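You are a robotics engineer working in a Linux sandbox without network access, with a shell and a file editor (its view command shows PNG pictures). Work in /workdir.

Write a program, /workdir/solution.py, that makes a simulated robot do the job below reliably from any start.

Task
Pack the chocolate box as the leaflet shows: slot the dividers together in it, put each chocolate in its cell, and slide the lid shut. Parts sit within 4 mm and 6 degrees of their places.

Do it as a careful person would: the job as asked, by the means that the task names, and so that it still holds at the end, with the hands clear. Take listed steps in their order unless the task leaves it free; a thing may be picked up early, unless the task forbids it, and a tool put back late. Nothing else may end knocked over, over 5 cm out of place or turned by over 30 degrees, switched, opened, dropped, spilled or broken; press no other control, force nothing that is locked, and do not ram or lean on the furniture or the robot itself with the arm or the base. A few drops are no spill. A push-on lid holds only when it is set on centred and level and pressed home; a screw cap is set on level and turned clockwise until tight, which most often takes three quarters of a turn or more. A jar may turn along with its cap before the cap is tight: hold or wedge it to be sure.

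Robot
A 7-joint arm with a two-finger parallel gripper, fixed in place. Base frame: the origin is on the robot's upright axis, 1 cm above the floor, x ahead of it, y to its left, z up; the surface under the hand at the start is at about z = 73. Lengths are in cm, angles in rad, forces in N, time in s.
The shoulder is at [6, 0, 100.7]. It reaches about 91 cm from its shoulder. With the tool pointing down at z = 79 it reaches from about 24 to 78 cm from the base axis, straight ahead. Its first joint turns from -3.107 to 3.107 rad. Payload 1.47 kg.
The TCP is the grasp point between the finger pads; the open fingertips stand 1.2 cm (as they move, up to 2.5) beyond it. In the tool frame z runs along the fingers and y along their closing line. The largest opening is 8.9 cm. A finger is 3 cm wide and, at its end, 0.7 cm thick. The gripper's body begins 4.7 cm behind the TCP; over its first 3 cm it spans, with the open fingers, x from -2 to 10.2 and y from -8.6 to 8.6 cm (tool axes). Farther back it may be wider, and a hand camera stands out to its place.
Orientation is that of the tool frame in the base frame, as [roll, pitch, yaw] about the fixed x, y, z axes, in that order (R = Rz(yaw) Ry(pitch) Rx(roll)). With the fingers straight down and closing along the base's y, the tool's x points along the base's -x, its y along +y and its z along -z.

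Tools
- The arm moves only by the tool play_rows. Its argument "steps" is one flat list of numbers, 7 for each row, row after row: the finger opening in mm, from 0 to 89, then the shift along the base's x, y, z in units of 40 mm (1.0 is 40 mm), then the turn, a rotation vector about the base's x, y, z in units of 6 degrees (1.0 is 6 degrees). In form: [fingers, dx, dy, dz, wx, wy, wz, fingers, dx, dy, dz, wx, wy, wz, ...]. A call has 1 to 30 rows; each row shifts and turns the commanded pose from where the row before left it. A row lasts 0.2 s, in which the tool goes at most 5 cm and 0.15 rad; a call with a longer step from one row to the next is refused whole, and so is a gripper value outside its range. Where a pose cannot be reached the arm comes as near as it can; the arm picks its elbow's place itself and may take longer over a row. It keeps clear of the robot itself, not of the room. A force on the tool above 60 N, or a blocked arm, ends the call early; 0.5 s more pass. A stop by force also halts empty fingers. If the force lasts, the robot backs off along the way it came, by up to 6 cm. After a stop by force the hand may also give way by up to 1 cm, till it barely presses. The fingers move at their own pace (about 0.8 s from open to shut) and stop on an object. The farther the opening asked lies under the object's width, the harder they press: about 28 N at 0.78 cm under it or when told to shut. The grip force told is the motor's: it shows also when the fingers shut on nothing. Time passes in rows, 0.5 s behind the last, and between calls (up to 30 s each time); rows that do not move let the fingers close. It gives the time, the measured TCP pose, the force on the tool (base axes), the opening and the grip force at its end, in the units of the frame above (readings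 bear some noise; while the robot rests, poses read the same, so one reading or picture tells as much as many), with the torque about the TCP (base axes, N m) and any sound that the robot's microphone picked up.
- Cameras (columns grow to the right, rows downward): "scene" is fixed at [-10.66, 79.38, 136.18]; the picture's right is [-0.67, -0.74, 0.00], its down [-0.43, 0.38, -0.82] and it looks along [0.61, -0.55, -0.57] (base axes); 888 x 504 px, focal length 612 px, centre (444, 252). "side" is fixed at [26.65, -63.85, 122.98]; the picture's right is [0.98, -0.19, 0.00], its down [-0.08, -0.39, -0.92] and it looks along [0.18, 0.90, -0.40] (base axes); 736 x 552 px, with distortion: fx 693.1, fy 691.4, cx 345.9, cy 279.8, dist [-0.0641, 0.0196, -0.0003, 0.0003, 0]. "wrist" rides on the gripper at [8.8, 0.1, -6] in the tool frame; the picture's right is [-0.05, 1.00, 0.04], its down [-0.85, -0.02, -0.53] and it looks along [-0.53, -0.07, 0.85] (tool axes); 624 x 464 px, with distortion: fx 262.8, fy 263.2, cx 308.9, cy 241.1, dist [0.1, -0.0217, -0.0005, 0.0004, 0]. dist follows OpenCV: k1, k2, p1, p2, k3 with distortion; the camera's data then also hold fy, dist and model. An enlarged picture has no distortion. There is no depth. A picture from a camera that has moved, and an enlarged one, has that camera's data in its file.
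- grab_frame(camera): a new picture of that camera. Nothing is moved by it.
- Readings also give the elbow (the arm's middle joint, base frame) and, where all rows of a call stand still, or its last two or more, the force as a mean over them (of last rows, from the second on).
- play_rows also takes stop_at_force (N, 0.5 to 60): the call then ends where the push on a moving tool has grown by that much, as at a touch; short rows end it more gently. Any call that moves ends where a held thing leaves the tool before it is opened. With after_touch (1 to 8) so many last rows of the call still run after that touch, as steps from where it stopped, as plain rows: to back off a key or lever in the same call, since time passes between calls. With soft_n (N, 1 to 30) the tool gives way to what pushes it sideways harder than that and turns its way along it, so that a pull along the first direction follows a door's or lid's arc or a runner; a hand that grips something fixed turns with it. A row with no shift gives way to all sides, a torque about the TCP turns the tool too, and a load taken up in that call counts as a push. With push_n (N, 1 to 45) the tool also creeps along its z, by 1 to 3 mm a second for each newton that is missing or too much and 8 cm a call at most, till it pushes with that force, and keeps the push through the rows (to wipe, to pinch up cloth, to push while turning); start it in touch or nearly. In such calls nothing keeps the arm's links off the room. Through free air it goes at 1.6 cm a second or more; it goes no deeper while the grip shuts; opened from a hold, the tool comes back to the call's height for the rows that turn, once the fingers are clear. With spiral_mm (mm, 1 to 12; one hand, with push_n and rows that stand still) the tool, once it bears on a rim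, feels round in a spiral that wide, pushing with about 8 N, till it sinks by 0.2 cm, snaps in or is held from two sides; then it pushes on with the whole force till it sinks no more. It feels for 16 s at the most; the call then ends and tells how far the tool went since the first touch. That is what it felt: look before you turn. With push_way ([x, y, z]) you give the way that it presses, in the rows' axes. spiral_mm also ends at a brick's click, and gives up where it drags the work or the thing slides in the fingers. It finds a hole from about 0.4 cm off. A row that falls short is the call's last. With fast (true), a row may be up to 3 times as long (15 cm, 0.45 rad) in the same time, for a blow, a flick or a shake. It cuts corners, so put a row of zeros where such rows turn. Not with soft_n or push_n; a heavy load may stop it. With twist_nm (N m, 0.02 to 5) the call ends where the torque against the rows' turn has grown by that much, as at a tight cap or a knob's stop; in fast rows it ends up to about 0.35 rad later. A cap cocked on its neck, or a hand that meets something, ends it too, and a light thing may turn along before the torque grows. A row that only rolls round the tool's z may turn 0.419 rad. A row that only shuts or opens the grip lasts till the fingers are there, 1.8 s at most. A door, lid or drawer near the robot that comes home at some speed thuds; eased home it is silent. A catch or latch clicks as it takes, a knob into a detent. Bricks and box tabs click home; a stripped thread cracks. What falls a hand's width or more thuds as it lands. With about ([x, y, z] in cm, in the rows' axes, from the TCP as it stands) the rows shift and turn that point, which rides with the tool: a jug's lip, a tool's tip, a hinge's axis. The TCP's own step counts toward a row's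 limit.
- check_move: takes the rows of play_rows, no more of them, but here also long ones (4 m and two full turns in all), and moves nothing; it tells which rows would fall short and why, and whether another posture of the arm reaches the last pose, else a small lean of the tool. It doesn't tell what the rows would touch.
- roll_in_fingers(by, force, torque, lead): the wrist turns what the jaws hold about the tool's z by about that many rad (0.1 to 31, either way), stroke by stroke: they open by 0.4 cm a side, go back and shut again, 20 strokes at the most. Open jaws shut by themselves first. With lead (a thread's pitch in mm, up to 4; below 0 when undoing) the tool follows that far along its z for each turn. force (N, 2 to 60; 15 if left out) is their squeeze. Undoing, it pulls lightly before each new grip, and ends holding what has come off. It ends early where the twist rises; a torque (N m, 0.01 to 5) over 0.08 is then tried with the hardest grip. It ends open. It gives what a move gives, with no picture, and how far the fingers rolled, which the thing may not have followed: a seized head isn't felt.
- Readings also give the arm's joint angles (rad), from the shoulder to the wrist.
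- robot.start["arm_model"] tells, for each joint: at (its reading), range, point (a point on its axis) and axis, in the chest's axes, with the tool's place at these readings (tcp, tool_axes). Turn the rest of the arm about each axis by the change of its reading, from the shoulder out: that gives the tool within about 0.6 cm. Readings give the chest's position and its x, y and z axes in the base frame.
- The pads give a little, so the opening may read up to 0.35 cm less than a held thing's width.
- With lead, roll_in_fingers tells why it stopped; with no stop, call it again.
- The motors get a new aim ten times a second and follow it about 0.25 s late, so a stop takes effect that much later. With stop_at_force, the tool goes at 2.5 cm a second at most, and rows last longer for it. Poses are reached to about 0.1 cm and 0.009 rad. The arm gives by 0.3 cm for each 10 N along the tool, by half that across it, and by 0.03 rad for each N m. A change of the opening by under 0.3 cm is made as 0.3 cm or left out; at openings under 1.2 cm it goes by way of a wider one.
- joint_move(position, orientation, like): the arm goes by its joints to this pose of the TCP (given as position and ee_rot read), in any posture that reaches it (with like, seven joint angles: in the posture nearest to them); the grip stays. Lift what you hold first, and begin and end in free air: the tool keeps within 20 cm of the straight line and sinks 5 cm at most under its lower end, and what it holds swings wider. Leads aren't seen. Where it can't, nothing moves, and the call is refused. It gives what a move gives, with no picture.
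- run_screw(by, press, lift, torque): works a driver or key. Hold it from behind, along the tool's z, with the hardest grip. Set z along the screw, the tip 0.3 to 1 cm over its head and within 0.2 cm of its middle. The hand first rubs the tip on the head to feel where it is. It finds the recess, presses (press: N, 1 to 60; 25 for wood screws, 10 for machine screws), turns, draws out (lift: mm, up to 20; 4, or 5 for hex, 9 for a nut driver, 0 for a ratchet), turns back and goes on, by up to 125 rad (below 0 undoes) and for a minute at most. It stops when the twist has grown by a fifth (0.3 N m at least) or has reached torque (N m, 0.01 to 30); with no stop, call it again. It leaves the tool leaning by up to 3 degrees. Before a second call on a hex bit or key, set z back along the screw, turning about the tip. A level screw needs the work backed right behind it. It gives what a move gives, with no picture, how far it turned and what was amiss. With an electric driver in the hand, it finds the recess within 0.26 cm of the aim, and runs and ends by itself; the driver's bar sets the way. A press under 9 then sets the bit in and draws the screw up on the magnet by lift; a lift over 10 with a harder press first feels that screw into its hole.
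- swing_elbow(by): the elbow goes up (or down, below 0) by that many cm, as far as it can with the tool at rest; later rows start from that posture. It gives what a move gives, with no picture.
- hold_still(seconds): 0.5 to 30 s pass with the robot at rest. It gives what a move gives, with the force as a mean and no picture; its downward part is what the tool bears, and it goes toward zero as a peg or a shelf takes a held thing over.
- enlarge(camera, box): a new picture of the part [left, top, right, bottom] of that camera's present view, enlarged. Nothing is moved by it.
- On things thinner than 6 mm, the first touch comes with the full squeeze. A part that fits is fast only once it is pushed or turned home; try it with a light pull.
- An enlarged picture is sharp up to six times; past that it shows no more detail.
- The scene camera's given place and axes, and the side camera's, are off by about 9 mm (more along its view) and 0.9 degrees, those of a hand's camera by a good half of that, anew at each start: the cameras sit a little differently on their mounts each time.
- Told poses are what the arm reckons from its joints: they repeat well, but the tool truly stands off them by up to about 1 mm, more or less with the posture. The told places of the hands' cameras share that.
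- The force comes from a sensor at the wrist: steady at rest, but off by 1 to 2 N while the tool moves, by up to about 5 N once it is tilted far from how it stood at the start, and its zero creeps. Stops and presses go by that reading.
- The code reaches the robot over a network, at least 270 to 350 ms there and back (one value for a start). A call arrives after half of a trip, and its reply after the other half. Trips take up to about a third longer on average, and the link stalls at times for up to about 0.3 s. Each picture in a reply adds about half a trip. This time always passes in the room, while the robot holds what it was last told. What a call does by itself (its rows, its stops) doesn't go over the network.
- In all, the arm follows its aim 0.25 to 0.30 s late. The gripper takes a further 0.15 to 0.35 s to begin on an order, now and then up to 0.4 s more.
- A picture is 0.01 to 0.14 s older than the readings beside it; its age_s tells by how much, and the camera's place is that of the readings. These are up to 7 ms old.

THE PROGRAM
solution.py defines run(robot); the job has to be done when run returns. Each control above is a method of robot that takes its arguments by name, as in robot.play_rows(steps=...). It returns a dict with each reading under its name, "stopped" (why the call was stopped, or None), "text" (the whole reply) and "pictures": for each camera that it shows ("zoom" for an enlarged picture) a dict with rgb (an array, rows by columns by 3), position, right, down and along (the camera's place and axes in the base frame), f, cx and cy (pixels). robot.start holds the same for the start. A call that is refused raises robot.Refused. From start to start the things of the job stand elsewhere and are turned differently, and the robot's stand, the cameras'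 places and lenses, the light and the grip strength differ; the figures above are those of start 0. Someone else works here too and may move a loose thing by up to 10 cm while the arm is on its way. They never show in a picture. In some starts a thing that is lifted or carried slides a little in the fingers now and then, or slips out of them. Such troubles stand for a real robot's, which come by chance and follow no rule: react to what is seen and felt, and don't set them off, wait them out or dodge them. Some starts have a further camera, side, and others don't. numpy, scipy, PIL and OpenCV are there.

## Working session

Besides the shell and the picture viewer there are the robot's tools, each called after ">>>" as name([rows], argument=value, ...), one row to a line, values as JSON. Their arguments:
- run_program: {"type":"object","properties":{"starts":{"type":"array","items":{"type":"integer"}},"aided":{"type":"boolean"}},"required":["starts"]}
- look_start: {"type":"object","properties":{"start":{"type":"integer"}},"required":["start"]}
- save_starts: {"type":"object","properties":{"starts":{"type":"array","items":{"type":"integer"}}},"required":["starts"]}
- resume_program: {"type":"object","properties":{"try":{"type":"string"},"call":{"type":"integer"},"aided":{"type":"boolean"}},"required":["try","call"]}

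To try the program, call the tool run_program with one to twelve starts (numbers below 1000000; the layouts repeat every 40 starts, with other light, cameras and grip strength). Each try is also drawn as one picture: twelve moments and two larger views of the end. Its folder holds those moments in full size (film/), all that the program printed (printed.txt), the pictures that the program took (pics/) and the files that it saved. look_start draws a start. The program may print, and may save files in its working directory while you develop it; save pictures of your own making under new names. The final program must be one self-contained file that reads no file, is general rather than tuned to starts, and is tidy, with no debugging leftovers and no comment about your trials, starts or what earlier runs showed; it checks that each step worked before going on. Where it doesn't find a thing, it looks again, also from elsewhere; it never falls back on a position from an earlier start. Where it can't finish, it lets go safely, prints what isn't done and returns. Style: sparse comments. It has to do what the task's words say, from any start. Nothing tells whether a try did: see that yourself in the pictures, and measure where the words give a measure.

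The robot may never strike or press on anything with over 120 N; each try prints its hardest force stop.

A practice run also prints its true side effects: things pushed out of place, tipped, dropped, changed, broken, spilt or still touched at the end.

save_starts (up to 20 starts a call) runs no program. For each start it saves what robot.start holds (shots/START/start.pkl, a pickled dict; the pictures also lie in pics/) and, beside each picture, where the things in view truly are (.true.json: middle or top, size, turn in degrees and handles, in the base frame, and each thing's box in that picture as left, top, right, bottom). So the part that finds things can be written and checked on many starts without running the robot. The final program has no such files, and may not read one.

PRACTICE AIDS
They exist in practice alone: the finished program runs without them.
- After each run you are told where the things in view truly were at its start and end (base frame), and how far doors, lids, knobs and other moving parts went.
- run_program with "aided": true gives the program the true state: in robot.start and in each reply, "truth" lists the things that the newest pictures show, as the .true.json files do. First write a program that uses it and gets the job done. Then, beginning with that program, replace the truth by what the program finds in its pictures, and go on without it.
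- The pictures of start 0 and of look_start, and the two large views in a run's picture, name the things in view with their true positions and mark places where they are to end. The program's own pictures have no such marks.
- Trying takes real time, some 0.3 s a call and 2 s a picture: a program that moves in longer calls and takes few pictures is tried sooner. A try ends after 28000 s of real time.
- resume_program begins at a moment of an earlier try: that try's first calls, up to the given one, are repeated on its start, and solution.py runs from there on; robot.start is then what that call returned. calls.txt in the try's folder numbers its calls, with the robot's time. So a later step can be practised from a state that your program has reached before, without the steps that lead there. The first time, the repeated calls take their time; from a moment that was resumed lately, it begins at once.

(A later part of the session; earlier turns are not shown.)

```bash
cd /workdir && cat src/j_job.py src/k_steps.py
```

```text
# ---------------------------------------------------------------- the bench

def around(pose, half, margin, height=0.0):
    return pose(lattice((-half[0] - margin, half[0] + margin), (-half[1] - margin, half[1] + margin), (height,)))


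class Bench:
    """What is known of the work place, and the handling that all steps share."""

    def __init__(self, robot):
        self.arm = Arm(robot)
        self.eyes = Eyes(self.arm)
        scene = self.eyes.camera("scene")
        self.middle = self.arm.bearing(scene.on_level([scene.centre], self.arm.table)[0])
        self.overview, self.box, self.scale, self.kinds, self.source = [], None, 0.96, None, None

    def survey(self, shift=0.0, radius=62):
        """Looks down on the table from three high places."""
        arm, views = self.arm, []
        arm.jaws(WIDE)
        bearings = self.middle + (shift + vec(-30, 0, 30)) * DEG
        for bearing in bearings[::1 if arm.bearing(arm.pose.p) < bearings[1] else -1]:
            spot = flat(arm.shoulder) + radius * toward(bearing) + arm.table * Z
            views.append(self.eyes.look_from(ring(spot, 60), 50, off=22 * DEG))
        self.overview = views
        return views

    def surveys(self):
        """The overview at hand, then fresh ones from other places."""
        if self.overview:
            yield self.overview
        for shift, radius in ((0, 62), (15, 48), (-50, 60), (50, 60)):
            yield self.survey(shift, radius)

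    def read_leaflet(self):
        arm, eyes = self.arm, self.eyes

        def charts(view):
            readings = (read_chart(view, *guess) for guess in chart_guesses(view, arm.table, arm.shoulder))
            return filter(None, readings)

        fixed = [eyes.camera(name) for name in eyes.fixed]
        for view in itertools.chain(fixed, itertools.chain.from_iterable(self.surveys())):
            for pose, size, _ in charts(view):
                arm.leaflet = pose, size * SHEET_SPAN
                close = eyes.look_from(ring(pose.p, 20), 46, -0.45 * toward(arm.bearing(pose.p)), off=8 * DEG)
                for pose, size, self.kinds in charts(close):
                    arm.leaflet = pose, size * SHEET_SPAN
                    return
        raise Trouble("the leaflet's chart cannot be read")

    def measure_box(self):
        """Finds the box, and by it the kit's scale, the table's height and the wrist camera's place."""
        arm, eyes = self.arm, self.eyes
        for overview in self.surveys():
            fits = [box_in([view], arm.table, view.on_level([view.centre], arm.table)[0], 36, self.scale, 2.0)
                    for view in overview]
            box, score = max(fits, key=lambda found: found[1])
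            if score < 0.45:
                continue
            box = level(flat(box.p) + arm.table * Z, box.yaw)
            corners, bearing = around(box, BOX_HALF, 2, 3), arm.bearing(box.p)
            views = [eyes.look_from(corners, distance, turn(Z * bearing) @ slant, bearing + yaw)
                     for distance, slant, yaw in ((36, 0 * Z, -1.2), (17, -0.45 * Y, -0.5), (16, 0.4 * X, 0),
                                                  (30, 0.45 * Y, 0.5), (20, 0 * Z, 1.3))]
            correction, box, scale, score = max((calibrate(views + overview, pose, self.scale)
                                                 for pose in (box, box.reversed())), key=lambda found: found[3])
            note('calibration', score, scale * 19.6, box.p, box.yaw / DEG, correction.p)
            if score > 0.6:
                self.box, self.scale, arm.table, eyes.correction["wrist"] = box, scale, box.p[2], correction
                self.overview = [view.placed(view.pose @ correction) for view in overview]
                return
        raise Trouble("the box cannot be found")

    def track_box(self, view):
        """Updates the box's place from a view; False if it is not where it was."""
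        box, score = fit(BOX_RIM, self.scale, self.box, [view], (0.5, 0.5, 0.1, 0, 0, 0.04))
        note('box', score, box.p - self.box.p, level=2)
        if score > 0.62:
            self.box = box
        return score > 0.62

    def look_at_box(self, slant=0 * Z, distance=20):
        """A close view of the box, which is searched for if it has been moved."""
        for attempt in range(3):
            corners = around(self.box, BOX_HALF, 1, 3)
            view = self.eyes.look_from(corners, distance, self.box.R @ slant)
            if self.track_box(view):
                return view
            wide = self.eyes.look_from(ring(self.box.p, 24), 36 + 6 * attempt)
            box, score = box_in([wide], self.arm.table, self.box.p, 14 + 6 * attempt, self.scale)
            note('box searched', score, box.p - self.box.p)
            if score > 0.5:
                self.box = box if box.x @ self.box.x > 0 else box.reversed()
        raise Trouble("the box has gone out of sight")

    def box_points(self):
        return BOX_RIM.at(self.box, self.scale).points

    def hover(self, pose, opening):
        """Brings the empty hand over a grip."""
        arm = self.arm
        arm.rise(CARRY)
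        arm.asked = opening
        arm.travel(self.above(pose, HOVER))

    def above(self, pose, height):
        return pose.moved((self.arm.table + height - pose.p[2]) * Z)

    def take(self, pose, width, closed=0.0, slack=0.35):
        """Goes down from over the grip, shuts the fingers and checks what is between them."""
        arm, opening = self.arm, self.arm.asked
        arm.settle(self.above(pose, arm.pose.p[2] - arm.table), 0.07, 4)
        if arm.feel(pose, 4.5) and arm.pose.p[2] > pose.p[2] + 0.3:
            raise Trouble("the fingers met something on the way down")
        arm.jaws(closed)
        self.source = arm.pose, opening
        note('took', arm.opening, width, arm.reply['finger_force'], arm.pose.p - pose.p, level=2)
        if abs(arm.opening - width) > slack or arm.reply["finger_force"] < 1.2:
            raise Trouble("the fingers did not get hold of the part")

    def let_go(self, opening):
        self.arm.jaws(opening)
        self.source = None

    def put_back(self):
        """Returns what the fingers hold to where it came from and lifts the hand."""
        arm = self.arm
        if self.source:
            pose, opening = self.source
            try:
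                if arm.pose.gap(pose)[0] > 0.5:
                    arm.rise(CARRY, 1.0)
                    arm.travel(self.above(pose, CARRY), 2.5)
                    arm.settle(self.above(pose, HOVER))
                    arm.feel(pose)
            except Trouble as trouble:
                print(f"While putting a part back: {trouble}.")
            self.let_go(opening)
        arm.rise(CARRY)


# ---------------------------------------------------------------- the steps

class Step:
    """A piece of the job: `act` works at it and `done` looks whether it is finished."""

    name, tries = "", 6

    def __init__(self, bench):
        self.bench, self.arm, self.eyes, self.scale = bench, bench.arm, bench.eyes, bench.scale

    def run(self):
        for _ in range(self.tries):
            try:
                self.act()
            except Trouble as trouble:
                print(f"{self.name}: {trouble}.")
                note('at', self.arm.pose.p, self.arm.reply['time'], self.arm.reply['stopped'])
                if isinstance(trouble, Slipped) and self.bench.source:
                    self.bench.let_go(self.bench.source[1])
                self.bench.put_back()
            if self.done():
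                return
        raise Trouble("it did not work after several attempts")


def bare_table(view, plan, box, scale):
    """Each grid point's distance from anything but the table top and the box."""
    colour = np.log(cv2.GaussianBlur(plan.picture(view, view.colour, box.p[2]), (0, 0), 0.8) + 8)
    tint = np.dstack([colour[..., 0] - colour[..., 1], colour[..., 2] - colour[..., 1], colour[..., 1]])
    beyond = (abs(box.inv()(plan.ground)) - scale * BOX_HALF)[..., :2].max(2)
    usual = np.nanmedian(tint[(beyond > 2) & (beyond < 7)], 0)
    bare = (abs(tint - usual + (0, 0, 0.15)) < (0.06, 0.06, 0.4)).all(2)
    bare = ndimage.median_filter(bare, 3) | (beyond < 1.8)
    return ndimage.distance_transform_edt(np.pad(bare, 1))[1:-1, 1:-1] * plan.cell


class PlaceBox(Step):
    """Turns the box, only if need be, so that the lid can be slid in."""

    name, tries = "Making room for the lid", 3

    def awkward(self, box):
        def at(x, yaws):
            return min(self.arm.effort(box @ Pose(vec(x, 0, 8), pointing_down(yaw))) for yaw in yaws)

        across = math.pi / 2, -math.pi / 2
        lid = min(at(10, [yaw]) + at(30, [yaw]) for yaw in across)
        return lid if math.isinf(lid) else lid + at(-7, across) + at(0, (0, math.pi))

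    def done(self):
        return self.awkward(self.bench.box) < 4

    def act(self):
        bench, arm = self.bench, self.arm
        if self.done():
            return
        arm.asked = WIDE
        goal, grip, lift = self.choose(self.eyes.look_from(ring(bench.box.p, 40), 42))
        bench.look_at_box()
        note('moving box', goal.p - bench.box.p, wrap(goal.yaw - bench.box.yaw) / DEG, lift)
        bench.hover(bench.box @ grip, 1.9)
        if not bench.track_box(self.eyes.look()):
            raise Trouble("the box is no longer where it was")
        bench.take(bench.box @ grip, BOX_WALL * self.scale)
        try:
            arm.line(arm.pose.moved(lift * Z), 1.0)
            arm.line((goal @ grip).moved(lift * Z), 1.2)
            arm.feel(goal @ grip, 6, 0.3)
        finally:
            held = arm.pose @ grip.inv()
            bench.box = level(flat(held.p) + arm.table * Z, held.yaw)
            bench.let_go(1.9)
            bench.look_at_box()

    def choose(self, view):
        """The nearest easy place for the box, the grip on its wall and how high to lift it."""
        box, scale = self.bench.box, self.scale
        plan = Plan(box.p, 30, 0.3)
        free = bare_table(view, plan, box, scale)
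        foot = scale * BOX_HALF * lattice(np.linspace(-1, 1, 15), np.linspace(-1, 1, 9))
        walls = [pair for side in (1, -1) for pair in grips(scale * vec(0, side * 4.975, 3.55), BOX_WALL)]
        places = []
        for shift, degrees in itertools.product(lattice(range(-12, 13, 2), range(-12, 13, 2)), range(-140, 141, 10)):
            goal = level(box.p + shift, box.yaw + degrees * DEG)
            room = free[plan.index(goal(foot))].min()
            if room > 0.8:
                cost = 0.1 * norm(shift) + (norm(shift) > 4.5) + abs(degrees) / 60 + max(0, 1.8 - room)
                places.append((cost, goal))
        options = []
        for cost, goal in sorted(places, key=lambda place: place[0]):
            if options and cost > min(option[0] for option in options):
                break
            cost += self.awkward(goal)
            if math.isfinite(cost):
                way = [box.blend(goal, share) for share in np.linspace(0, 1, 11)]
                clear = min(free[plan.index(pose(foot))].min() for pose in way) > 0.6
                options += [(cost + 2 * (not clear) + lean + self.arm.effort(*(pose @ grip for pose in way[::2])) / 3,
                             (goal, grip, 0.7 if clear else 4.8)) for lean, grip in walls if lean < 1.6]
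        return cheapest(options, "there is no room to turn the box")


class Divider(Step):
    """Takes a divider off the block and pushes it down between the box's ribs."""

    def __init__(self, bench, stock, length, x):
        super().__init__(bench)
        self.stock, self.length = stock, length
        self.name = "The long divider" if length == LONG else f"Short divider {SLOTS.index(x) + 1}"
        self.seat = level(self.scale * vec(x, 0, BOX_FLOOR + DIVIDER_HIGH), 0 if length == LONG else math.pi / 2)
        self.in_slot = None

    def done(self):
        view = self.bench.look_at_box(self.slant())
        seat, fits = self.bench.box @ self.seat, []
        for height, pitch in itertools.product(np.arange(0, 2.9, 0.4), (0, -1.4, 1.4)):
            guess = seat.nudged(vec(0, 0, height, 0, pitch / self.length, 0))
            pose, score = fit(divider_top(self.length, ends=False), self.scale, guess, [view],
                              (0, 0, 0.3, 0, 0.08, 0), (0.25, 0.2, 0.15, 0.1))
            fits.append((score * min(1.0, 1.5 * shine([view], pose, 0.8 * self.length)), pose))
        score, pose = max(fits, key=lambda pair: pair[0])
        self.in_slot = pose if score > 0.5 else None
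        note(self.name, score, pose.p[2] - seat.p[2], pose.tilt)
        return score > 0.5 and pose.p[2] - seat.p[2] + abs(pose.x[2]) * self.length / 2 < 0.28

    def slant(self):
        """Looking across the divider shows how high it stands."""
        outward = self.bench.box.R.T @ toward(self.arm.bearing(self.bench.box.p))
        return 0.55 * self.seat.y * (1 if self.seat.y @ outward > 0 else -1)

    def act(self):
        if self.in_slot is None:
            self.insert(self.fetch())
        else:
            self.press()

    def seats(self, grip):
        seat = self.bench.box @ self.seat
        return [(self.arm.effort(pose @ grip, self.bench.above(pose @ grip, CARRY)), pose)
                for pose in (seat, seat.reversed())]

    def choose(self, standing):
        options = []
        for length, part in standing:
            if length != self.length:
                continue
            others = [divider_top(size).at(pose, self.scale).points for size, pose in standing if pose is not part]
            obstacles = np.vstack(others + [self.bench.box_points()])
            spots = (2.3, -2.3, 0, 6.7, -6.7) if length == LONG else (2.2, -2.2, 0)
            for x, depth in itertools.product(spots, (1.1, 0.6)):
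                for lean, grip in grips(vec(x * self.scale, 0, -depth), DIVIDER_THICK):
                    cost = (lean + min(cost for cost, _ in self.seats(grip)) + (depth < 1) + 0.4 * abs(abs(x) - 2.2)
                            + 0.7 * (x * grip.x[0] > 0))
                    for skew in (0, 4, -4, 8, -8, 12, -12):
                        pose = skewed(part @ grip, skew)
                        effort = self.arm.effort(pose, self.bench.above(pose, HOVER))
                        room = finger_room(pose, 1.3, obstacles)
                        if math.isfinite(effort) and room > 0.05:
                            options.append((cost + effort + abs(skew) / 2 + 8 * max(0, 0.35 - room), (part, grip, skew)))
                            break
        return cheapest(options, "no divider can be gripped")

    def fetch(self):
        bench = self.bench
        part, grip, skew = self.choose(self.stock.find(self.length))
        note('grip', grip.p, grip.tilt / DEG, skew, level=2)
        bench.hover(skewed(part @ grip, skew), 1.3)
        view = self.eyes.look(around(part, (self.length / 2, 0), 1))
        part, score = fit_divider([view], self.length, self.scale, part, 0, False)
        note('hover', score, level=2)
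< truncated lines 312-338 >
...2] < 1.9:
                return bench.let_go(1.3)
            note('blocked', arm.pose.p - goal.p)
        raise Trouble("the divider does not go between the ribs")

    def in_hand(self, view, grip):
        """The grip as it is now, since the divider may have slid."""
        expected = self.arm.pose @ grip.inv()
        part, score = fit(divider_top(self.length), self.scale, expected, [view],
                          (0.5, 0.1, 0.15, 0, 0.02, 0.01), (0.3, 0.2, 0.15, 0.1))
        note('in hand', score, expected.inv()(part.p), turn_of(expected.R.T @ part.R), level=2)
        if self.arm.opening < 0.12:
            raise Slipped("the divider is no longer in the fingers")
        return part.inv() @ self.arm.pose if score > 0.5 else grip

    def press(self):
        """Presses a divider that stands high in its slot with the shut fingertips."""
        bench, arm, top = self.bench, self.arm, self.in_slot
        x = math.copysign(min(abs(top.x[2]) * 30, 0.25 * self.length), top.x[2])
        seat = bench.box @ self.seat
        poses = [(lean, seat @ grip) for lean, grip in grips(x * X, 0, np.arange(4) * math.pi / 2)]
        pose = cheapest([(3 * lean + arm.effort(pose), pose) for lean, pose in poses], "the slot is out of reach")
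        arm.asked = 0
        arm.travel(bench.above(pose, CARRY))
        arm.feel(pose.moved(-0.4 * Z), 15, 0.3)


class DividerStock:
    """The dividers that are not yet in the box."""

    def __init__(self, bench):
        self.bench, self.spot, self.across = bench, None, None

    def spots(self):
        bench = self.bench
        if self.spot is not None:
            yield self.spot
        for views in bench.surveys():
            known = [(bench.box.p, 13)] + [(spot, 13) for spot in (lid_spot(bench, views), sweets_spot(bench, views))
                                           if spot is not None]
            yield from clutter(views, bench.box.p, bench.arm.table, known)[:2]

    def find(self, length):
        bench = self.bench
        bench.arm.asked = WIDE
        for spot in self.spots():
            if bench.arm.radius(spot) > 92:
                continue
            across = toward(bench.arm.bearing(spot) + 0.9) if self.across is None else self.across
            views = [bench.eyes.look_from(ring(spot, 14), 27, slant * across) for slant in (-0.3, 0.3)]
            if self.across is None:
                views.append(bench.eyes.look_from(ring(spot, 14), 27, 0.3 * np.cross(across, Z)))
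            found = dividers_in(views, spot, 16, bench.arm.table, bench.scale, [length, SHORT, SHORT, SHORT])
            found = [(size, pose) for size, pose in found if (abs(bench.box.inv()(pose.p)) > BOX_HALF)[:2].any()]
            note('dividers', len(found), level=2)
            if any(size == length for size, _ in found):
                self.spot, self.across = np.mean([pose.p for _, pose in found], 0), found[0][1].y
                return found
        raise Trouble("no such divider is to be seen")


def sweets_spot(bench, views, kind=None):
    """The middle of the chocolates that the overview shows outside the box."""
    height = bench.arm.table + PLATTER * bench.scale
    found = [pair for view in views
             for pair in chocolates_in([view], view.on_level([view.centre * (1, 0.8)], height)[0], 34, bench.scale)]
    spots = np.array([pose.p for sort, pose in found if sort in ((kind,) if kind else ("red", "gold"))
                      and (abs(bench.box.inv()(pose.p)) > BOX_HALF + 1)[:2].any()]).reshape(-1, 3)
    if not len(spots):
        return None
    near = np.linalg.norm(spots[:, None] - spots, axis=2) < 18
    return spots[near[near.sum(1).argmax()]].mean(0)


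def lid_spot(bench, views):
    height = bench.arm.table + 1.4
    lid, score = max((lid_in([view], view.on_level([view.centre * (1, 0.8)], height)[0], 34, bench.scale)
                      for view in views), key=lambda found: found[1])
    return lid.p if score > 0.65 else None


class Platter:
    """The chocolates that are not yet in the box."""

    def __init__(self, bench):
        self.bench, self.spot = bench, None

    def spots(self, kind):
        if self.spot is not None:
            yield self.spot
        for views in self.bench.surveys():
            spot = sweets_spot(self.bench, views, None if self.spot is None else kind)
            if spot is not None:
                yield spot

    def find(self, kind):
        bench = self.bench
        bench.arm.asked = WIDE
        for spot in self.spots(kind):
            view = bench.eyes.look_from(ring(spot, 15), 28)
            found = [(sort, pose) for sort, pose in chocolates_in([view], spot, 18, bench.scale)
                     if (abs(bench.box.inv()(pose.p)) > BOX_HALF + 1)[:2].any()]
            note('sweets', len(found), level=2)
            if any(sort == kind for sort, _ in found):
                self.spot = np.mean([pose.p for _, pose in found], 0)
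                return found
        raise Trouble(f"no {kind} chocolate is to be seen")


class Chocolate(Step):
    """Takes a chocolate gently and lets it into its cell from just above the dividers."""

    def __init__(self, bench, platter, index):
        super().__init__(bench)
        self.platter, self.kind, self.cell = platter, bench.kinds[index], self.scale * CELLS[index]
        self.name = f"Chocolate {index + 1} ({self.kind})"
        self.width = 2.8 * self.scale
        self.tip = (1.17 if self.kind == "dark" else 1.27) * self.scale * Z
        self.in_cell = None

    def done(self):
        view = self.bench.look_at_box()
        cell = self.bench.box(self.cell)
        pose, score = fit_chocolate([view], self.kind, self.scale, Pose(cell))
        there = score > 0.6 and kind_at([view], pose(1.9 * self.scale * Z)) == self.kind
        self.in_cell = pose if there else None
        note(self.name, score, there, (pose.p - cell) @ self.bench.box.R)
        return there and norm(pose.p - cell) < 0.36

    def act(self):
        if self.in_cell is None:
            self.insert(self.fetch())

    def drops(self, grip):
        """Tool poses that hold the chocolate over its cell, with the fingers closing along the box."""
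        by_wall = self.cell[0] < -5
        lowest = (BOX_TOP - 0.6 if by_wall else BOX_FLOOR + DIVIDER_HIGH) * self.scale + 0.15
        foot = flat(self.cell) + 0.1 * by_wall * X + (lowest + 1.2 * math.sin(grip.tilt)) * Z - self.tip
        poses = [self.bench.box @ level(foot, yaw - heading(grip.y)) @ grip for yaw in (0, math.pi)]
        return [(self.arm.effort(pose, self.bench.above(pose, CARRY)), pose) for pose in poses]

    def choose(self, sweets):
        options = []
        for kind, part in sweets:
            if kind != self.kind:
                continue
            others = [ring(pose(self.scale * height * Z), self.scale * radius) for sort, pose in sweets
                      if pose is not part for radius, height in CUP + PROFILES[sort]]
            obstacles = np.vstack(others + [self.bench.box_points()])
            for lean, grip in grips(self.tip, self.width, np.arange(24) * 15 * DEG):
                pose = part @ grip
                room = finger_room(pose, self.width + 0.8, obstacles)
                if room > 0.05:
                    cost = 1.5 * lean + self.arm.effort(pose, self.bench.above(pose, HOVER)) + 4 * max(0, 0.7 - room)
                    options.append((cost + 0.1 * abs(self.arm.posture(pose)[2]), (part, grip)))
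        return cheapest(options, "no such chocolate can be gripped")

    def fetch(self):
        bench = self.bench
        part, grip = self.choose(self.platter.find(self.kind))
        bench.hover(part @ grip, self.width + 0.8)
        view = self.eyes.look(ring(part(Z), 4))
        seen, score = fit_chocolate([view], self.kind, self.scale, part)
        note('hover', score, seen.p - part.p, grip.tilt / DEG, level=2)
        if score < 0.55 or kind_at([view], seen(1.9 * self.scale * Z)) != self.kind:
            raise Trouble("the chocolate is no longer where it was")
        bench.take(seen @ grip, self.width, self.width - 0.2)
        grip = seen.inv() @ self.arm.pose
        self.arm.rise(CARRY, 1.0)
        return grip.moved(-grip.y * (grip.p @ grip.y))

    def insert(self, grip):
        bench, arm = self.bench, self.arm
        for _ in range(3):
            arm.travel(bench.above(cheapest(self.drops(grip), "the cell is out of reach"), CARRY), 3.0)
            if bench.track_box(self.eyes.look()):
                goal = min((pose for _, pose in self.drops(grip)), key=lambda pose: pose.gap(arm.pose)[1])
                ready = bench.above(goal, max(BOX_TOP + 3.0, goal.p[2] - arm.table))
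                arm.line(ready, 1.0)
                arm.settle(ready, 0.05, 3)
                arm.feel(goal, 4.5, 0.3)
                note('drop', arm.pose.p - goal.p, arm.reply['stopped'], arm.reply['finger_force'], level=2)
                return bench.let_go(self.width + 0.25)
            bench.look_at_box()
        raise Trouble("the box does not stay in view")


class Lid(Step):
    """Takes the lid by its handle, feeds it into the grooves and pushes it shut."""

    name = "The lid"

    def __init__(self, bench):
        super().__init__(bench)
        self.shut = Pose(self.scale * vec(BOX_WALL - BOX_HALF[0] + LID_HALF[0], 0, GROOVE + LID_THICK))
        self.width = 2 * HANDLE_HALF[0] * self.scale
        self.spot, self.in_grooves = None, None

    def find(self):
        bench = self.bench
        self.arm.asked = WIDE
        for spot in itertools.chain([self.spot], (lid_spot(bench, views) for views in bench.surveys())):
            if spot is not None:
                across = toward(self.arm.bearing(spot) + math.pi / 2)
                views = [self.eyes.look_from(ring(spot, 13), 27, slant * across) for slant in (-0.3, 0.3)]
                lid, score = lid_in(views, spot, 12, self.scale)
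                note('lid', score, level=2)
                if score > 0.65:
                    self.spot = lid.p
                    return lid
        raise Trouble("the lid is not to be seen")

    def grips(self):
        return grips(self.scale * flat(HANDLE) + 0.3 * Z, self.width)

    def in_box(self, out, lift=0.0):
        """The lid's pose when it lacks this much of being shut."""
        return self.bench.box @ self.shut.moved(out * X + lift * Z)

    def choose(self, lid):
        options = []
        for (lean, grip), skew in itertools.product(self.grips(), range(-15, 16, 3)):
            grip = grip.moved((1.15 * math.sin(grip.tilt) + abs(skew) / 45) * Z)
            pose = skewed(lid @ grip, skew)
            cost = lean + abs(skew) / 3 + self.arm.effort(pose, self.bench.above(pose, HOVER))
            cost += self.arm.effort(self.in_box(0) @ grip, self.in_box(20) @ grip)
            options.append((cost, (grip, skew)))
        return cheapest(options, "the lid's handle is out of reach")

    def act(self):
        if self.in_grooves is None:
            self.feed(self.fetch())
        else:
            self.push()

    def fetch(self):
        bench, arm = self.bench, self.arm
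        lid = self.find()
        grip, skew = self.choose(lid)
        note('lid grip', grip.tilt / DEG, skew, lid.tilt / DEG)
        bench.hover(skewed(lid @ grip, skew), self.width + 1.3)
        lid, score = fit(LID_FRAME, self.scale, lid, [self.eyes.look()], (0.5, 0.5, 0.05, 0, 0, 0.04))
        note('hover', score, level=2)
        if score < 0.55:
            raise Trouble("the lid is no longer where it was")
        bench.take(skewed(lid @ grip, skew), self.width, slack=0.4)
        grip = lid.inv() @ skewed(arm.pose, -skew)
        arm.rise(CARRY + 2, 1.0)
        return grip

    def in_hand(self, grip):
        expected = self.arm.pose @ grip.inv()
        lid, score = fit(LID_FRAME, self.scale, expected, [self.eyes.look()], (0.1, 0.4, 0.3, 0.08, 0.05, 0.02),
                         (1.0, 0.7, 0.5, 0.3, 0.2, 0.1))
        note('lid in hand', score, expected.inv()(lid.p), turn_of(expected.R.T @ lid.R))
        if score < 0.5:
            raise Trouble("the lid does not sit right in the fingers")
        return lid.inv() @ self.arm.pose

    def feed(self, grip):
        bench, arm = self.bench, self.arm
        mouth = (2 * BOX_HALF[0] - BOX_WALL) * self.scale
        arm.travel(bench.above(self.in_box(mouth + 0.8) @ grip, CARRY + 2), 2.5)
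        grip = self.in_hand(grip)
        arm.line(self.in_box(mouth + 0.8, 0.15) @ grip, 1.0)
        grip = self.in_hand(grip)
        arm.settle(self.in_box(mouth + 0.5, 0.15) @ grip, 0.05, 18)
        for name in self.eyes.fixed:
            self.eyes.look(ring(bench.box(10 * X + 4 * Z), 14), name)
        arm.feel(self.in_box(mouth - 1.5, 0.1) @ grip, 5, 0.25)
        note('fed', arm.reply['force'], arm.reply['stopped'])
        arm.feel(self.in_box(mouth - 8, 0.05) @ grip, 6, 0.5)
        note('fed', arm.reply['force'], arm.reply['stopped'])
        self.spot = (arm.pose @ grip.inv()).p
        bench.let_go(self.width + 1.3)

    def push(self):
        bench, arm = self.bench, self.arm
        out = self.in_grooves
        grip = cheapest([(3 * lean + arm.effort(self.in_box(0) @ grip, self.in_box(out) @ grip), grip.moved(0.3 * Z))
                         for lean, grip in self.grips()], "the lid's handle is out of reach")
        arm.asked = self.width + 1.6
        arm.travel(bench.above(self.in_box(out) @ grip, CARRY))
        if arm.feel(self.in_box(out) @ grip):
            raise Trouble("the fingers met something on the way down")
        arm.feel(self.in_box(-1.0) @ grip, 10, 0.5)
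        note('pushed', arm.reply['force'], arm.reply['text'][-200:])
        arm.line(arm.pose.moved(0.5 * bench.box.x))

    def done(self):
        view = self.bench.look_at_box(distance=28)
        fits = [fit(LID_FRAME, self.scale, self.in_box(out), [view], (0.6, 0.05, 0, 0, 0, 0)) for out in np.arange(0, 18, 0.7)]
        lid, score = max(((lid, score * has_handle([view], lid, self.scale)) for lid, score in fits), key=lambda found: found[1])
        out = self.in_box(0).inv()(lid.p)[0]
        self.in_grooves = out if score > 0.5 else None
        note('lid at', score, out)
        return score > 0.5 and out < 0.2


def run(robot):
    bench = Bench(robot)
    doing = "Looking over the table"
    try:
        bench.survey()
        bench.read_leaflet()
        bench.measure_box()
        stock, platter = DividerStock(bench), Platter(bench)
        steps = [PlaceBox(bench), Divider(bench, stock, LONG, 0.0)]
        steps += [Divider(bench, stock, SHORT, x) for x in SLOTS]
        steps += [Chocolate(bench, platter, index) for index in range(len(CELLS))]
        steps += [PlaceBox(bench), Lid(bench)]
        for step in steps:
            doing = step.name
            step.run()
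        print("The box is packed and its lid is shut.")
    except (Trouble, robot.Refused) as trouble:
        print(f"Not done from this step on. {doing}: {trouble}.")
    bench.put_back()
```

```bash
cd /workdir && sed -n 165,200p src/k_steps.py; cat src/f_box.py src/g_dividers.py src/h_sweets.py; cat exp/spy.py build.sh; cat dev/lib.py dev/sub.py
```

```text
        note('grip', grip.p, grip.tilt / DEG, skew, level=2)
        bench.hover(skewed(part @ grip, skew), 1.3)
        view = self.eyes.look(around(part, (self.length / 2, 0), 1))
        part, score = fit_divider([view], self.length, self.scale, part, 0, False)
        note('hover', score, level=2)
        if score < 0.45:
            raise Trouble("the divider is no longer where it was")
        bench.take(skewed(part @ grip, skew), DIVIDER_THICK * self.scale, slack=0.17 + abs(skew) / 40)
        grip = part.inv() @ skewed(self.arm.pose, -skew)
        self.arm.rise(CARRY, 1.0)
        return grip

    def insert(self, grip):
        bench, arm, scale = self.bench, self.arm, self.scale
        seat = bench.box.inv() @ cheapest(self.seats(grip), "the slot is out of reach")
        clear = (BOX_TOP - BOX_FLOOR) * scale + 0.5
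        arm.travel(bench.above(bench.box @ seat @ grip, CARRY), 3.0)
        for aside, along in ((0, 0), (0, 0), (0.1, 0.1), (-0.1, -0.1), (0.15, -0.2), (-0.15, 0.2)):
            arm.line((bench.box @ seat @ grip).moved(clear * Z))
            view = self.eyes.look()
            if not bench.track_box(view):
                bench.look_at_box()
                arm.travel(bench.above(bench.box @ seat @ grip, CARRY), 3.0)
                continue
            grip = self.in_hand(view, grip)
            goal = bench.box @ seat @ grip.moved(vec(along, aside, 0))
            arm.settle(goal.moved(clear * Z), 0.08)
            if not arm.feel(goal.moved((DIVIDER_HIGH * scale + 0.4) * Z)):
                arm.settle(goal.moved((DIVIDER_HIGH * scale + 0.4) * Z), 0.045, self.length / 2)
                arm.feel(goal.moved(-0.1 * Z), 6, 0.3)
            note('gap', arm.pose.p - goal.p, arm.reply['force'], level=2)
            if arm.pose.p[2] - goal.p[2] < 1.9:
                return bench.let_go(1.3)
            note('blocked', arm.pose.p - goal.p)
        raise Trouble("the divider does not go between the ribs")

# ---------------------------------------------------------------- finding the box and the lid

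def box_in(views, table, centre, radius, scale, heave=0.0):
    """The best fit of the box within the radius, and its support."""
    plan, fits = Plan(centre, radius + 12, 0.3), [(Pose(centre), 0)]
    for guess in plan.search(views, BOX_RIM, scale, [table], np.arange(0, 180, 3) * DEG, 4):
        fits += [fit(BOX_RIM, scale, pose, views, (1, 1, heave, 0, 0, 0.1)) for pose in (guess, guess.reversed())]
    return max(fits, key=lambda found: found[1])


def calibrate(views, box, scale):
    """The correction to the wrist camera's place under which all views agree on the box."""
    def state(x):
        return Pose().nudged(x[:6]), box.nudged(x[6:12]), scale + x[12]

    def scene(x):
        correction, pose, size = state(x)
        rim = BOX_RIM.at(pose, size)
        return [(view.placed(view.pose @ correction), rim) for view in views]

    best = adjust(scene, (0.5, 0.5, 0.5, 0.01, 0.01, 0.01, 1, 1, 1.5, 0.002, 0.002, 0.05, 0.04),
                  (1.2, 1, 0.8, 0.6, 0.4, 0.3, 0.2, 0.15, 0.1))
    return *state(best), support(scene(best))


def lid_in(views, centre, radius, scale):
    """The best fit of a lid that lies round the centre, at about its height, and its support."""
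    plan, fits = Plan(centre, radius + 12, 0.3), [(Pose(centre), 0)]
    for view in views:
        for guess in plan.search([view], LID_FRAME, scale, [centre[2]], np.arange(0, 180, 3) * DEG, 4):
            for pose in (guess, guess.reversed()):
                pose, score = fit(LID_FRAME, scale, pose, views, (1, 1, 1, 0.15, 0.1, 0.1),
                                  (1.2, 1, 0.8, 0.6, 0.4, 0.25, 0.15, 0.1))
                fits.append((pose, score * has_handle(views, pose, scale)))
    return max(fits, key=lambda found: found[1])


def has_handle(views, lid, scale):
    """Near 1 where the dark handle shows on the lighter frame at the expected end."""
    def red(points):
        values = np.concatenate([view.sample(view.colour, lid(scale * points))[:, 0] for view in views])
        return np.median(values[np.isfinite(values)]) if np.isfinite(values).any() else math.nan

    contrast = 1 - red(HANDLE + lattice((-0.3, 0.3), range(-2, 3))) / (red(lattice(range(3, 9), (-4.45, 4.45))) + 1)
    return float(np.clip(np.nan_to_num(contrast) / 0.12, 0, 1))


# ---------------------------------------------------------------- finding dividers
# A divider's frame lies in the middle of its top edge, with x along it and z up.

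def divider_top(length, sides=True, ends=True):
    if length == LONG:
        stops = sorted([-LONG / 2, LONG / 2] + [x + side for x in SLOTS for side in (-0.28, 0.28)])
    else:
        stops = [0.08 - SHORT / 2, SHORT / 2 - 0.08]
    edges, half = [], DIVIDER_THICK / 2
    for start, end in zip(stops[::2], stops[1::2]):
        if sides:
            edges += [(vec(start + 0.1, half, 0), vec(end - 0.1, half, 0), -Y)]
        if ends:
            edges += [(vec(x, 0, 0), vec(x, 0.1, 0), way) for x, way in ((start, X), (end, -X))]
    return Outline.of(mirrored(edges, Y), 0.4)


def fit_divider(views, length, scale, pose, heave=0.3, entire=True):
    """A standing divider's pose and support; `heave` is how far its height may be off."""
    slack = 0.2, 0.2, heave, 0, heave / 6, 0.03
    pose, _ = fit(divider_top(length, ends=False), scale, pose, views, slack, (0.25, 0.2, 0.15))
    pose, ends = fit(divider_top(length, sides=False), scale, pose, views, (1, 0, 0, 0, 0, 0), (0.8, 0.5, 0.3))
    pose, whole = fit(divider_top(length), scale, pose, views, slack, (0.2, 0.15, 0.1))
    seen = np.any([view.shows(divider_top(length).at(pose, scale).points) for view in views], 0).mean()
    return pose, seen ** (3 * entire) * whole * (0.5 + 0.5 * ends) * min(1.0, 1.5 * shine(views, pose, length * scale))


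def shine(views, pose, length):
    """How bright a divider's top edge is, against the brightest wood close by."""
    along = np.linspace(-0.47, 0.47, 24) * length
    shares = []
    for view in views:
        wood = view.sample(view.wood, pose(lattice(along, np.linspace(-1.5, 1.5, 21)))).reshape(24, 21)
        wood = wood[np.isfinite(wood).all(1)]
        if len(wood) > 5:
            low, high = np.percentile(wood, (10, 96))
            shares.append((np.percentile(wood[:, 10], 25) - low) / (high - low + 20))
    return min(shares, default=0.0)


def dividers_in(views, centre, radius, table, scale, lengths):
    """Pairs of length and pose of the dividers that stand within the radius."""
    plan, found = Plan(centre, radius, 0.12), []
    heights = table + scale * (DIVIDER_HIGH + vec(0, 0.6, 1.5))

    def taken(pose):
        return any((abs(other.inv()(pose.p)) < (size * scale / 2 + 2, 0.3, 9)).all() for size, other in found)

    for length in sorted(set(lengths), reverse=True):
        yaws = np.arange(0, 180, 27 / length) * DEG
        fits = []
        for guess in plan.search(views, divider_top(length), scale, heights, yaws, 60, 0.3):
            if not taken(guess) and len(fits) < 6 * lengths.count(length) + 4:
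                fits.append(fit_divider(views, length, scale, guess))
        for pose, score in sorted(fits, key=lambda pair: -pair[1]):
            wanted = sum(size == length for size, _ in found) < lengths.count(length)
            if DEBUG and not taken(pose): print('%.2f'%score,end='* ' if wanted and score>.5 else ' ')
            if wanted and score > 0.45 and not taken(pose):
                found.append((length, pose))
    return found


def clutter(views, centre, table, known):
    """Places with many wooden edges, apart from the known ones, the busiest first."""
    plan, busy = Plan(centre, 65, 0.25), 0
    for view in views:
        r, g, _ = np.moveaxis(view.colour, 2, 0)
        warmth = (r - g) / (r + g + 20)
        edges = np.hypot(*np.gradient(view.wood))
        layer = np.float32((warmth > np.median(warmth) + 0.05) * edges / (edges + 10))
        busy = np.maximum(busy, cv2.GaussianBlur(np.nan_to_num(plan.picture(view, layer, table + 2)), (0, 0), 12))
    for point, radius in known:
        busy[np.linalg.norm(plan.ground - flat(point), axis=2) < radius] = 0
    return [plan.ground[at] + (table + 3) * Z for at in plan.peaks(busy, 4, 12)]


# ---------------------------------------------------------------- finding chocolates
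# A chocolate's frame lies in the middle of its foot. Profiles list radius and height.

PLATTER = 0.6
CUP = [(1.2, 0), (1.46, 1.1)]
PROFILES = {"dark": [(1.4, 1.55), (1.25, 2.0), (0.9, 2.35), (0.4, 2.56)],
            "gold": [(1.4, 1.75), (0.1, 2.9)],
            "white": [(1.4, 1.8), (1.25, 2.05)],
            "red": [(1.4, 1.85), (1.05, 2.3)]}


def silhouette(kind, scale, pose, view):
    radii, heights = scale * np.array(CUP + PROFILES[kind]).T
    sight = unit(pose(1.3 * Z) - view.pose.p)
    across = unit(np.cross(sight, view.pose.y))
    outward = ring(0, 1, 28)[:, :2] @ (across, np.cross(sight, across))
    rise = outward @ pose.z
    sideways = outward - rise[:, None] * pose.z
    widest = (np.linalg.norm(sideways, axis=1)[:, None] * radii + rise[:, None] * heights).argmax(1)
    points = pose.p + radii[widest, None] * unit(sideways) + heights[widest, None] * pose.z
    return Outline(points, 0.25 * np.cross(outward, sight), -outward, "colour")


def kind_at(views, middle):
    """The kind of chocolate whose colour the views show at this point, if any."""
    spots = np.vstack([ring(middle, radius) for radius in (0.5, 0.7, 0.9)])
    colours = np.vstack([view.sample(view.colour, spots) for view in views])
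    colours = colours[np.isfinite(colours).all(1)]
    if len(colours) < 20:
        return None
    r, g, b = np.median(colours, 0)
    if DEBUG>1: print(int(r),int(g),int(b),end=' ')
    if r > 1.6 * g and r > 100:
        return "red"
    if g > 1.5 * b and r > 0.85 * g and g > 70:
        return "gold"
    if min(r, g) > 135 and r > 0.85 * g:
        return "white"
    return "dark" if max(r, g, b) < 125 else None


def fit_chocolate(views, kind, scale, pose, heave=0.0):
    def scene(x):
        return [(view, silhouette(kind, scale, pose.moved(x), view)) for view in views]

    best = adjust(scene, (0.5, 0.5, heave), (0.45, 0.3, 0.2, 0.15))
    return pose.moved(best), support(scene(best), 0.11)


def chocolates_in(views, centre, radius, scale, heave=0.0):
    """Pairs of kind and pose of the chocolates that stand round the centre, at its height."""
    plan, grain = Plan(centre, radius + 2, 0.16), 0
    for view in views:
        colour = cv2.GaussianBlur(plan.picture(view, view.colour, centre[2] + 1.3 * scale), (0, 0), 1.0)
        dy, dx = np.gradient(colour, axis=(0, 1))
        xx, xy, yy = (dx * dx).sum(2), (dx * dy).sum(2), (dy * dy).sum(2)
        grain = grain + np.nan_to_num(np.dstack([xx - yy, 2 * xy]) / (xx + yy + 25)[..., None])
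    angles = np.arange(60) * 6 * DEG
    circle = Outline(1.45 * scale * toward(angles), None, toward(2 * angles))
    found = []
    for at in plan.peaks(plan.match(np.float32(grain), circle), 24, 1.5):
        pose = Pose(plan.ground[at] + centre[2] * Z)
        kind = kind_at(views, pose(1.9 * scale * Z))
        if kind and norm(pose.p - centre) < 1.5 * radius:
            pose, score = fit_chocolate(views, kind, scale, pose, heave)
            if DEBUG>1: print(kind,'%.2f'%score,end=' | ')
            if score > 0.7 and all(norm(pose.p - other.p) > 2 for _, other in found):
                found.append((kind, pose))
    return found




import pickle, traceback
real_run = run
class Spy:
    def __init__(s, robot): s.r = robot; s.start = robot.start; s.Refused = robot.Refused
    def __getattr__(s, name):
        def call(**k):
            r = getattr(s.r, name)(**k)
            CALLS.append(dict({a: b for a, b in r.items() if a != 'pictures'}, name=name, args=k))
            return r
        return call
def run(robot):
    try: real_run(Spy(robot))
    except Exception: print(traceback.format_exc()[-900:])
    open('notes.txt', 'w').write('\n'.join(NOTES) + '\n'); pickle.dump(CALLS, open('calls.pkl', 'wb'))
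cd /workdir; cat src/[a-y]_*.py "$@" > solution.py; python -m py_compile solution.py && wc -l solution.py
import sys,glob,time
for f in sorted(glob.glob('/workdir/src/[a-y]_*.py')): exec(compile(open(f).read(),f,'exec'))
from common import *
def sheet(ims,nc,out='/workdir/viz/m.png'):
    rows=[]
    for i in range(0,len(ims),nc):
        H=max(m.shape[0] for m in ims[i:i+nc]); rows.append(np.hstack([np.pad(m,((0,H-m.shape[0]+3),(0,3),(0,0))) for m in ims[i:i+nc]]))
    W=max(r.shape[1] for r in rows); cv2.imwrite(out,np.vstack([np.pad(r,((0,0),(0,W-r.shape[1]),(0,0))) for r in rows]))
def draw(v,pts=(),text='',w=480,crop=None):
    im=v.rgb[:,:,::-1].copy(); o=vec(0,0)
    if crop is not None:
        u=v.project(np.array(crop)); a=np.clip(u.min(0),0,v.size-9).astype(int); b=np.clip(u.max(0),a+8,v.size).astype(int); im=im[a[1]:b[1],a[0]:b[0]]; o=a
    k=w/max(im.shape[1],im.shape[0]); im=cv2.resize(im,None,fx=k,fy=k,interpolation=cv2.INTER_AREA if k<1 else cv2.INTER_CUBIC)
    for i,P in enumerate(pts):
        for u in (v.project(np.array(P).reshape(-1,3))-o+.5)*k-.5:
            if abs(u).max()<5000: cv2.circle(im,tuple(int(round(c*8)) for c in u),9,[(255,0,0),(0,0,255),(255,0,255),(255,255,0),(0,255,0)][i%5],-1,cv2.LINE_AA,3)
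    cv2.putText(im,str(text),(3,14),0,.5,(0,0,255),1,cv2.LINE_AA); return im
def ortho(v,pose,xr,yr,ppc,text=''):
    xs=np.arange(xr[0],xr[1],1/ppc); ys=np.arange(yr[1],yr[0],-1/ppc)
    im=np.nan_to_num(v.sample(v.rgb.astype(np.float32),pose(xs[None,:,None]*X+ys[:,None,None]*Y)))[:,:,::-1].astype(np.uint8).copy()
    cv2.putText(im,str(text),(3,14),0,.5,(0,0,255),1,cv2.LINE_AA); return im
def logs():
    for f in ['/workdir/runs/010_start1/log.pkl']+sorted(glob.glob('/workdir/runs/011_*/log.pkl'),key=lambda f:int(f.split('start')[1].split('/')[0])):
        s=int(f.split('start')[1].split('/')[0]); yield s,pickle.load(open(f,'rb'))
def views(log,tag,fix=Pose()): return [View(l['pic'],fix) for l in log if l['tag']==tag]
np.set_printoptions(suppress=True,linewidth=170,precision=3,legacy='1.25')
def cal(s):
    c=pickle.load(open('/workdir/dev/cal.pkl','rb'))[s]; return Pose(c[0],c[1]),Pose(c[2],c[3]),c[4]
def sub(p,*pairs):
    p='/workdir/'+p; s=open(p).read()
    for a,b in zip(pairs[::2],pairs[1::2]):
        if isinstance(a,tuple):
            i=s.index(a[0]); j=s.index(a[1],i+1) if a[1] else len(s); s=s[:i]+b+s[j:]
        else:
            assert s.count(a)==1,(s.count(a),a); s=s.replace(a,b)
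    open(p,'w').write(s)
```

```bash
cd /workdir; cat runs/012_start22/notes.txt | head -40; cat runs/012_start1/notes.txt
```

```text
#19 calibration 0.95 19.35 [43.88 43.61 74.04] -50.93 [0.11 -0.21 -0.47]
#26 dividers 4
#26 grip [6.61 0.000 1.34] 0.000 0
#28 hover 0.000
#28 at [17.83 52.54 82.78] 60.60 None
#31 box 1.00 [-0.013 0.005 0.019]
#31 The long divider 0.19 2.39 0.003
#36 dividers 4
#36 grip [6.61 0.000 1.34] 0.000 0
#38 hover 0.000
#38 at [17.94 52.54 82.79] 81.60 None
#41 box 1.00 [0.010 0.008 -0.002]
#41 The long divider 0.16 2.38 0.005
#46 dividers 4
#46 grip [6.61 0.000 1.34] 0.000 0
#48 hover 0.000
#48 at [17.92 52.51 82.79] 101.80 None
#51 box 1.00 [-0.012 -0.002 0.003]
#51 The long divider 0.18 2.48 0.010
#56 dividers 4
#56 grip [6.61 0.000 1.34] 0.000 0
#58 hover 0.000
#58 at [17.99 52.47 82.78] 122.00 None
#61 box 1.00 [0.008 -0.002 -0.019]
#61 The long divider 0.17 2.44 0.003
#66 dividers 4
#66 grip [6.61 0.000 1.34] 0.000 0
#68 hover 0.000
#68 at [17.94 52.53 82.88] 143.20 None
#71 box 1.00 [0.004 0.007 0.013]
#71 The long divider 0.18 2.39 0.009
#76 dividers 4
#76 grip [6.61 0.000 1.34] 0.000 0
#78 hover 0.000
#78 at [17.87 52.51 82.86] 163.60 None
#81 box 1.00 [0.005 -0.003 -0.03]
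#81 The long divider 0.17 2.35 0.012
#20 calibration 0.98 18.81 [50.52 44.21 73.57] 20.06 [-0.05 -0.013 -0.51]
#24 box 0.99 [-0.002 0.02 0.04]
#24 moving box [0.002 -0.02 -0.04] -70.02 0.70
#26 box 0.97 [0.08 0.04 -0.03]
#30 took 0.77 0.72 24.40 [-0.04 0.008 0.001]
#37 box 0.93 [-0.03 -0.02 0.02]
#43 dividers 4
#43 grip [-2.21 0.000 1.34] 0.000 0
#45 hover 0.99
#47 took 0.29 0.29 20.50 [-0.03 0.012 0.017]
#52 box 1.00 [-0.003 -0.002 -0.014]
#52 in hand 0.98 [0.008 0.009 0.07] [0.000 -0.006 -0.000]
#56 gap [0.05 0.018 0.05] [0.000 0.70 1.30]
#60 box 1.00 [0.06 0.07 0.016]
#60 The long divider 1.00 0.03 0.001
#64 dividers 3
#64 grip [-2.11 0.000 1.34] 0.000 0
#66 hover 1.00
#68 took 0.29 0.29 21.10 [0.008 -0.03 -0.07]
#72 box 1.00 [0.03 -0.02 -0.03]
#72 in hand 1.00 [0.009 -0.03 0.03] [-0.000 -0.001 -0.001]
#76 gap [0.07 -0.003 -0.02] [-0.60 0.10 3.20]
#80 box 0.97 [0.02 0.04 0.03]
#80 Short divider 1 1.00 0.10 0.005
#84 dividers 2
#84 grip [-2.11 0.000 1.34] 0.000 0
#86 hover 1.00
#88 took 0.29 0.29 20.90 [0.03 -0.07 -0.04]
#92 box 1.00 [0.04 0.006 0.009]
#92 in hand 1.00 [0.03 -0.015 0.03] [0.000 -0.001 0.000]
#95 gap [0.014 0.015 -0.010] [-0.10 0.60 1.50]
#99 box 0.99 [0.07 0.04 -0.03]
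#99 Short divider 2 1.00 0.09 0.006
#103 dividers 1
#103 grip [-2.11 0.000 1.34] 0.000 0
#105 hover 1.00
#107 took 0.29 0.29 20.60 [0.07 0.04 0.015]
#111 box 1.00 [0.003 0.004 0.04]
#111 in hand 1.00 [-0.019 0.017 0.03] [0.000 -0.001 0.000]
#114 gap [0.010 0.08 -0.002] [-0.60 -0.20 1.90]
#118 box 0.99 [0.03 0.05 -0.05]
#118 Short divider 3 1.00 0.09 0.007
#120 sweets 7
#122 hover 1.00 [0.06 0.04 0.000] 0.000
#124 took 2.68 2.69 4.50 [-0.03 -0.03 0.06]
#127 box 0.99 [0.02 -0.014 0.02]
#131 drop [0.04 0.018 0.09] None 4.20
#135 box 0.99 [0.07 -0.09 -0.007]
#135 Chocolate 1 (red) 0.71 True [-0.25 0.04 0.000]
#137 sweets 7
#140 hover 0.89 [-0.006 0.02 0.000] 0.000
#142 took 2.64 2.69 4.30 [-0.017 -0.019 0.03]
#145 box 0.96 [0.03 -0.004 0.03]
#147 drop [-0.04 -0.012 0.019] None 3.90
#151 box 0.99 [-0.006 0.003 -0.013]
#151 Chocolate 2 (white) 0.82 True [0.39 -0.05 0.000]
#153 box 0.99 [-0.04 -0.02 -0.02]
#153 Chocolate 2 (white) 0.79 True [0.39 -0.06 0.000]
#155 box 0.99 [-0.002 0.009 0.02]
#155 Chocolate 2 (white) 0.79 True [0.39 -0.06 0.000]
#157 box 0.99 [0.005 -0.009 0.008]
#157 Chocolate 2 (white) 0.79 True [0.38 -0.06 0.000]
#159 box 0.98 [0.000 -0.000 -0.005]
#159 Chocolate 2 (white) 0.79 True [0.39 -0.06 0.000]
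#161 box 0.98 [-0.016 0.002 -0.013]
#161 Chocolate 2 (white) 0.79 True [0.40 -0.05 0.000]
```

```bash
cd /workdir && ls runs/012_start22/pics | head -50; ls runs/012_start22 runs/012_start1; cat dev/common.py
```

```text
000_scene.json
000_scene.png
000_side.json
000_side.png
000_wrist.json
000_wrist.png
004_wrist.json
004_wrist.png
006_wrist.json
006_wrist.png
009_wrist.json
009_wrist.png
011_zoom.json
011_zoom.png
015_zoom.json
015_zoom.png
017_zoom.json
017_zoom.png
020_wrist.json
020_wrist.png
022_zoom.json
022_zoom.png
025_zoom.json
025_zoom.png
028_zoom.json
028_zoom.png
031_zoom.json
031_zoom.png
034_zoom.json
034_zoom.png
037_zoom.json
037_zoom.png
040_zoom.json
040_zoom.png
043_zoom.json
043_zoom.png
047_zoom.json
047_zoom.png
050_zoom.json
050_zoom.png
053_zoom.json
053_zoom.png
056_zoom.json
056_zoom.png
060_zoom.json
060_zoom.png
063_zoom.json
063_zoom.png
066_zoom.json
066_zoom.png
runs/012_start1:
calls.pkl
calls.txt
film
film.png
notes.txt
pics
printed.txt
solution.py

runs/012_start22:
calls.pkl
calls.txt
film
film.png
notes.txt
pics
printed.txt
solution.py
import json,pickle,numpy as np,glob,cv2,os
def truth(s):
    th={}
    for f in sorted(glob.glob(f'/workdir/shots/{s}/pics/*.true.json')):
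        for t in json.load(open(f))['things']:
            th[(t['name'],tuple(t['centre']))]=t
    return list(th.values())
def start(s): return pickle.load(open(f'/workdir/shots/{s}/start.pkl','rb'))
def named(th,n): return [t for t in th if t['name']==n]
def loadpic(p):
    p=p.replace('.png','')
    d=json.load(open(p+'.json')); d={k:(np.array(v,float) if isinstance(v,list) else v) for k,v in d.items()}
    d['rgb']=cv2.imread(p+'.png')[:,:,::-1].copy(); return d
```

```bash
cd /workdir && sed -n 20,40p runs/012_start22/calls.txt | cut -c1-150; cat dev/tile.py; cd dev; python tile.py ../viz/m.png 3 500 ../runs/012_start22/pics/0{25,28,31}_zoom.png
```

```text
20 45.8 s play_rows
21 46.2 s enlarge
22 49.2 s play_rows
23 50.6 s swing_elbow
24 50.9 s enlarge
25 53.4 s play_rows
26 53.7 s enlarge
27 60.6 s play_rows
28 60.9 s enlarge
29 62.4 s play_rows
30 65.5 s play_rows
31 65.8 s enlarge
32 69.0 s play_rows
33 69.4 s enlarge
34 72.6 s play_rows
35 74.3 s swing_elbow
36 74.7 s enlarge
37 81.6 s play_rows
38 81.9 s enlarge
39 83.4 s play_rows
40 86.5 s play_rows
import cv2,sys,numpy as np
out=sys.argv[1]; nc=int(sys.argv[2]); w=int(sys.argv[3]); fs=sys.argv[4:]
ims=[]
for f in fs:
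    im=cv2.imread(f); h=int(im.shape[0]*w/im.shape[1]); im=cv2.resize(im,(w,h),interpolation=cv2.INTER_AREA)
    cv2.putText(im,'/'.join(f.split('/')[-3:]).replace('pics/','').replace('.png',''),(4,16),0,0.5,(0,0,255),1); ims.append(im)
H=max(i.shape[0] for i in ims)
ims=[np.pad(i,((0,H-i.shape[0]),(0,0),(0,0))) for i in ims]
while len(ims)%nc: ims.append(ims[0]*0)
cv2.imwrite(out,np.vstack([np.hstack(ims[i:i+nc]) for i in range(0,len(ims),nc)]))
```

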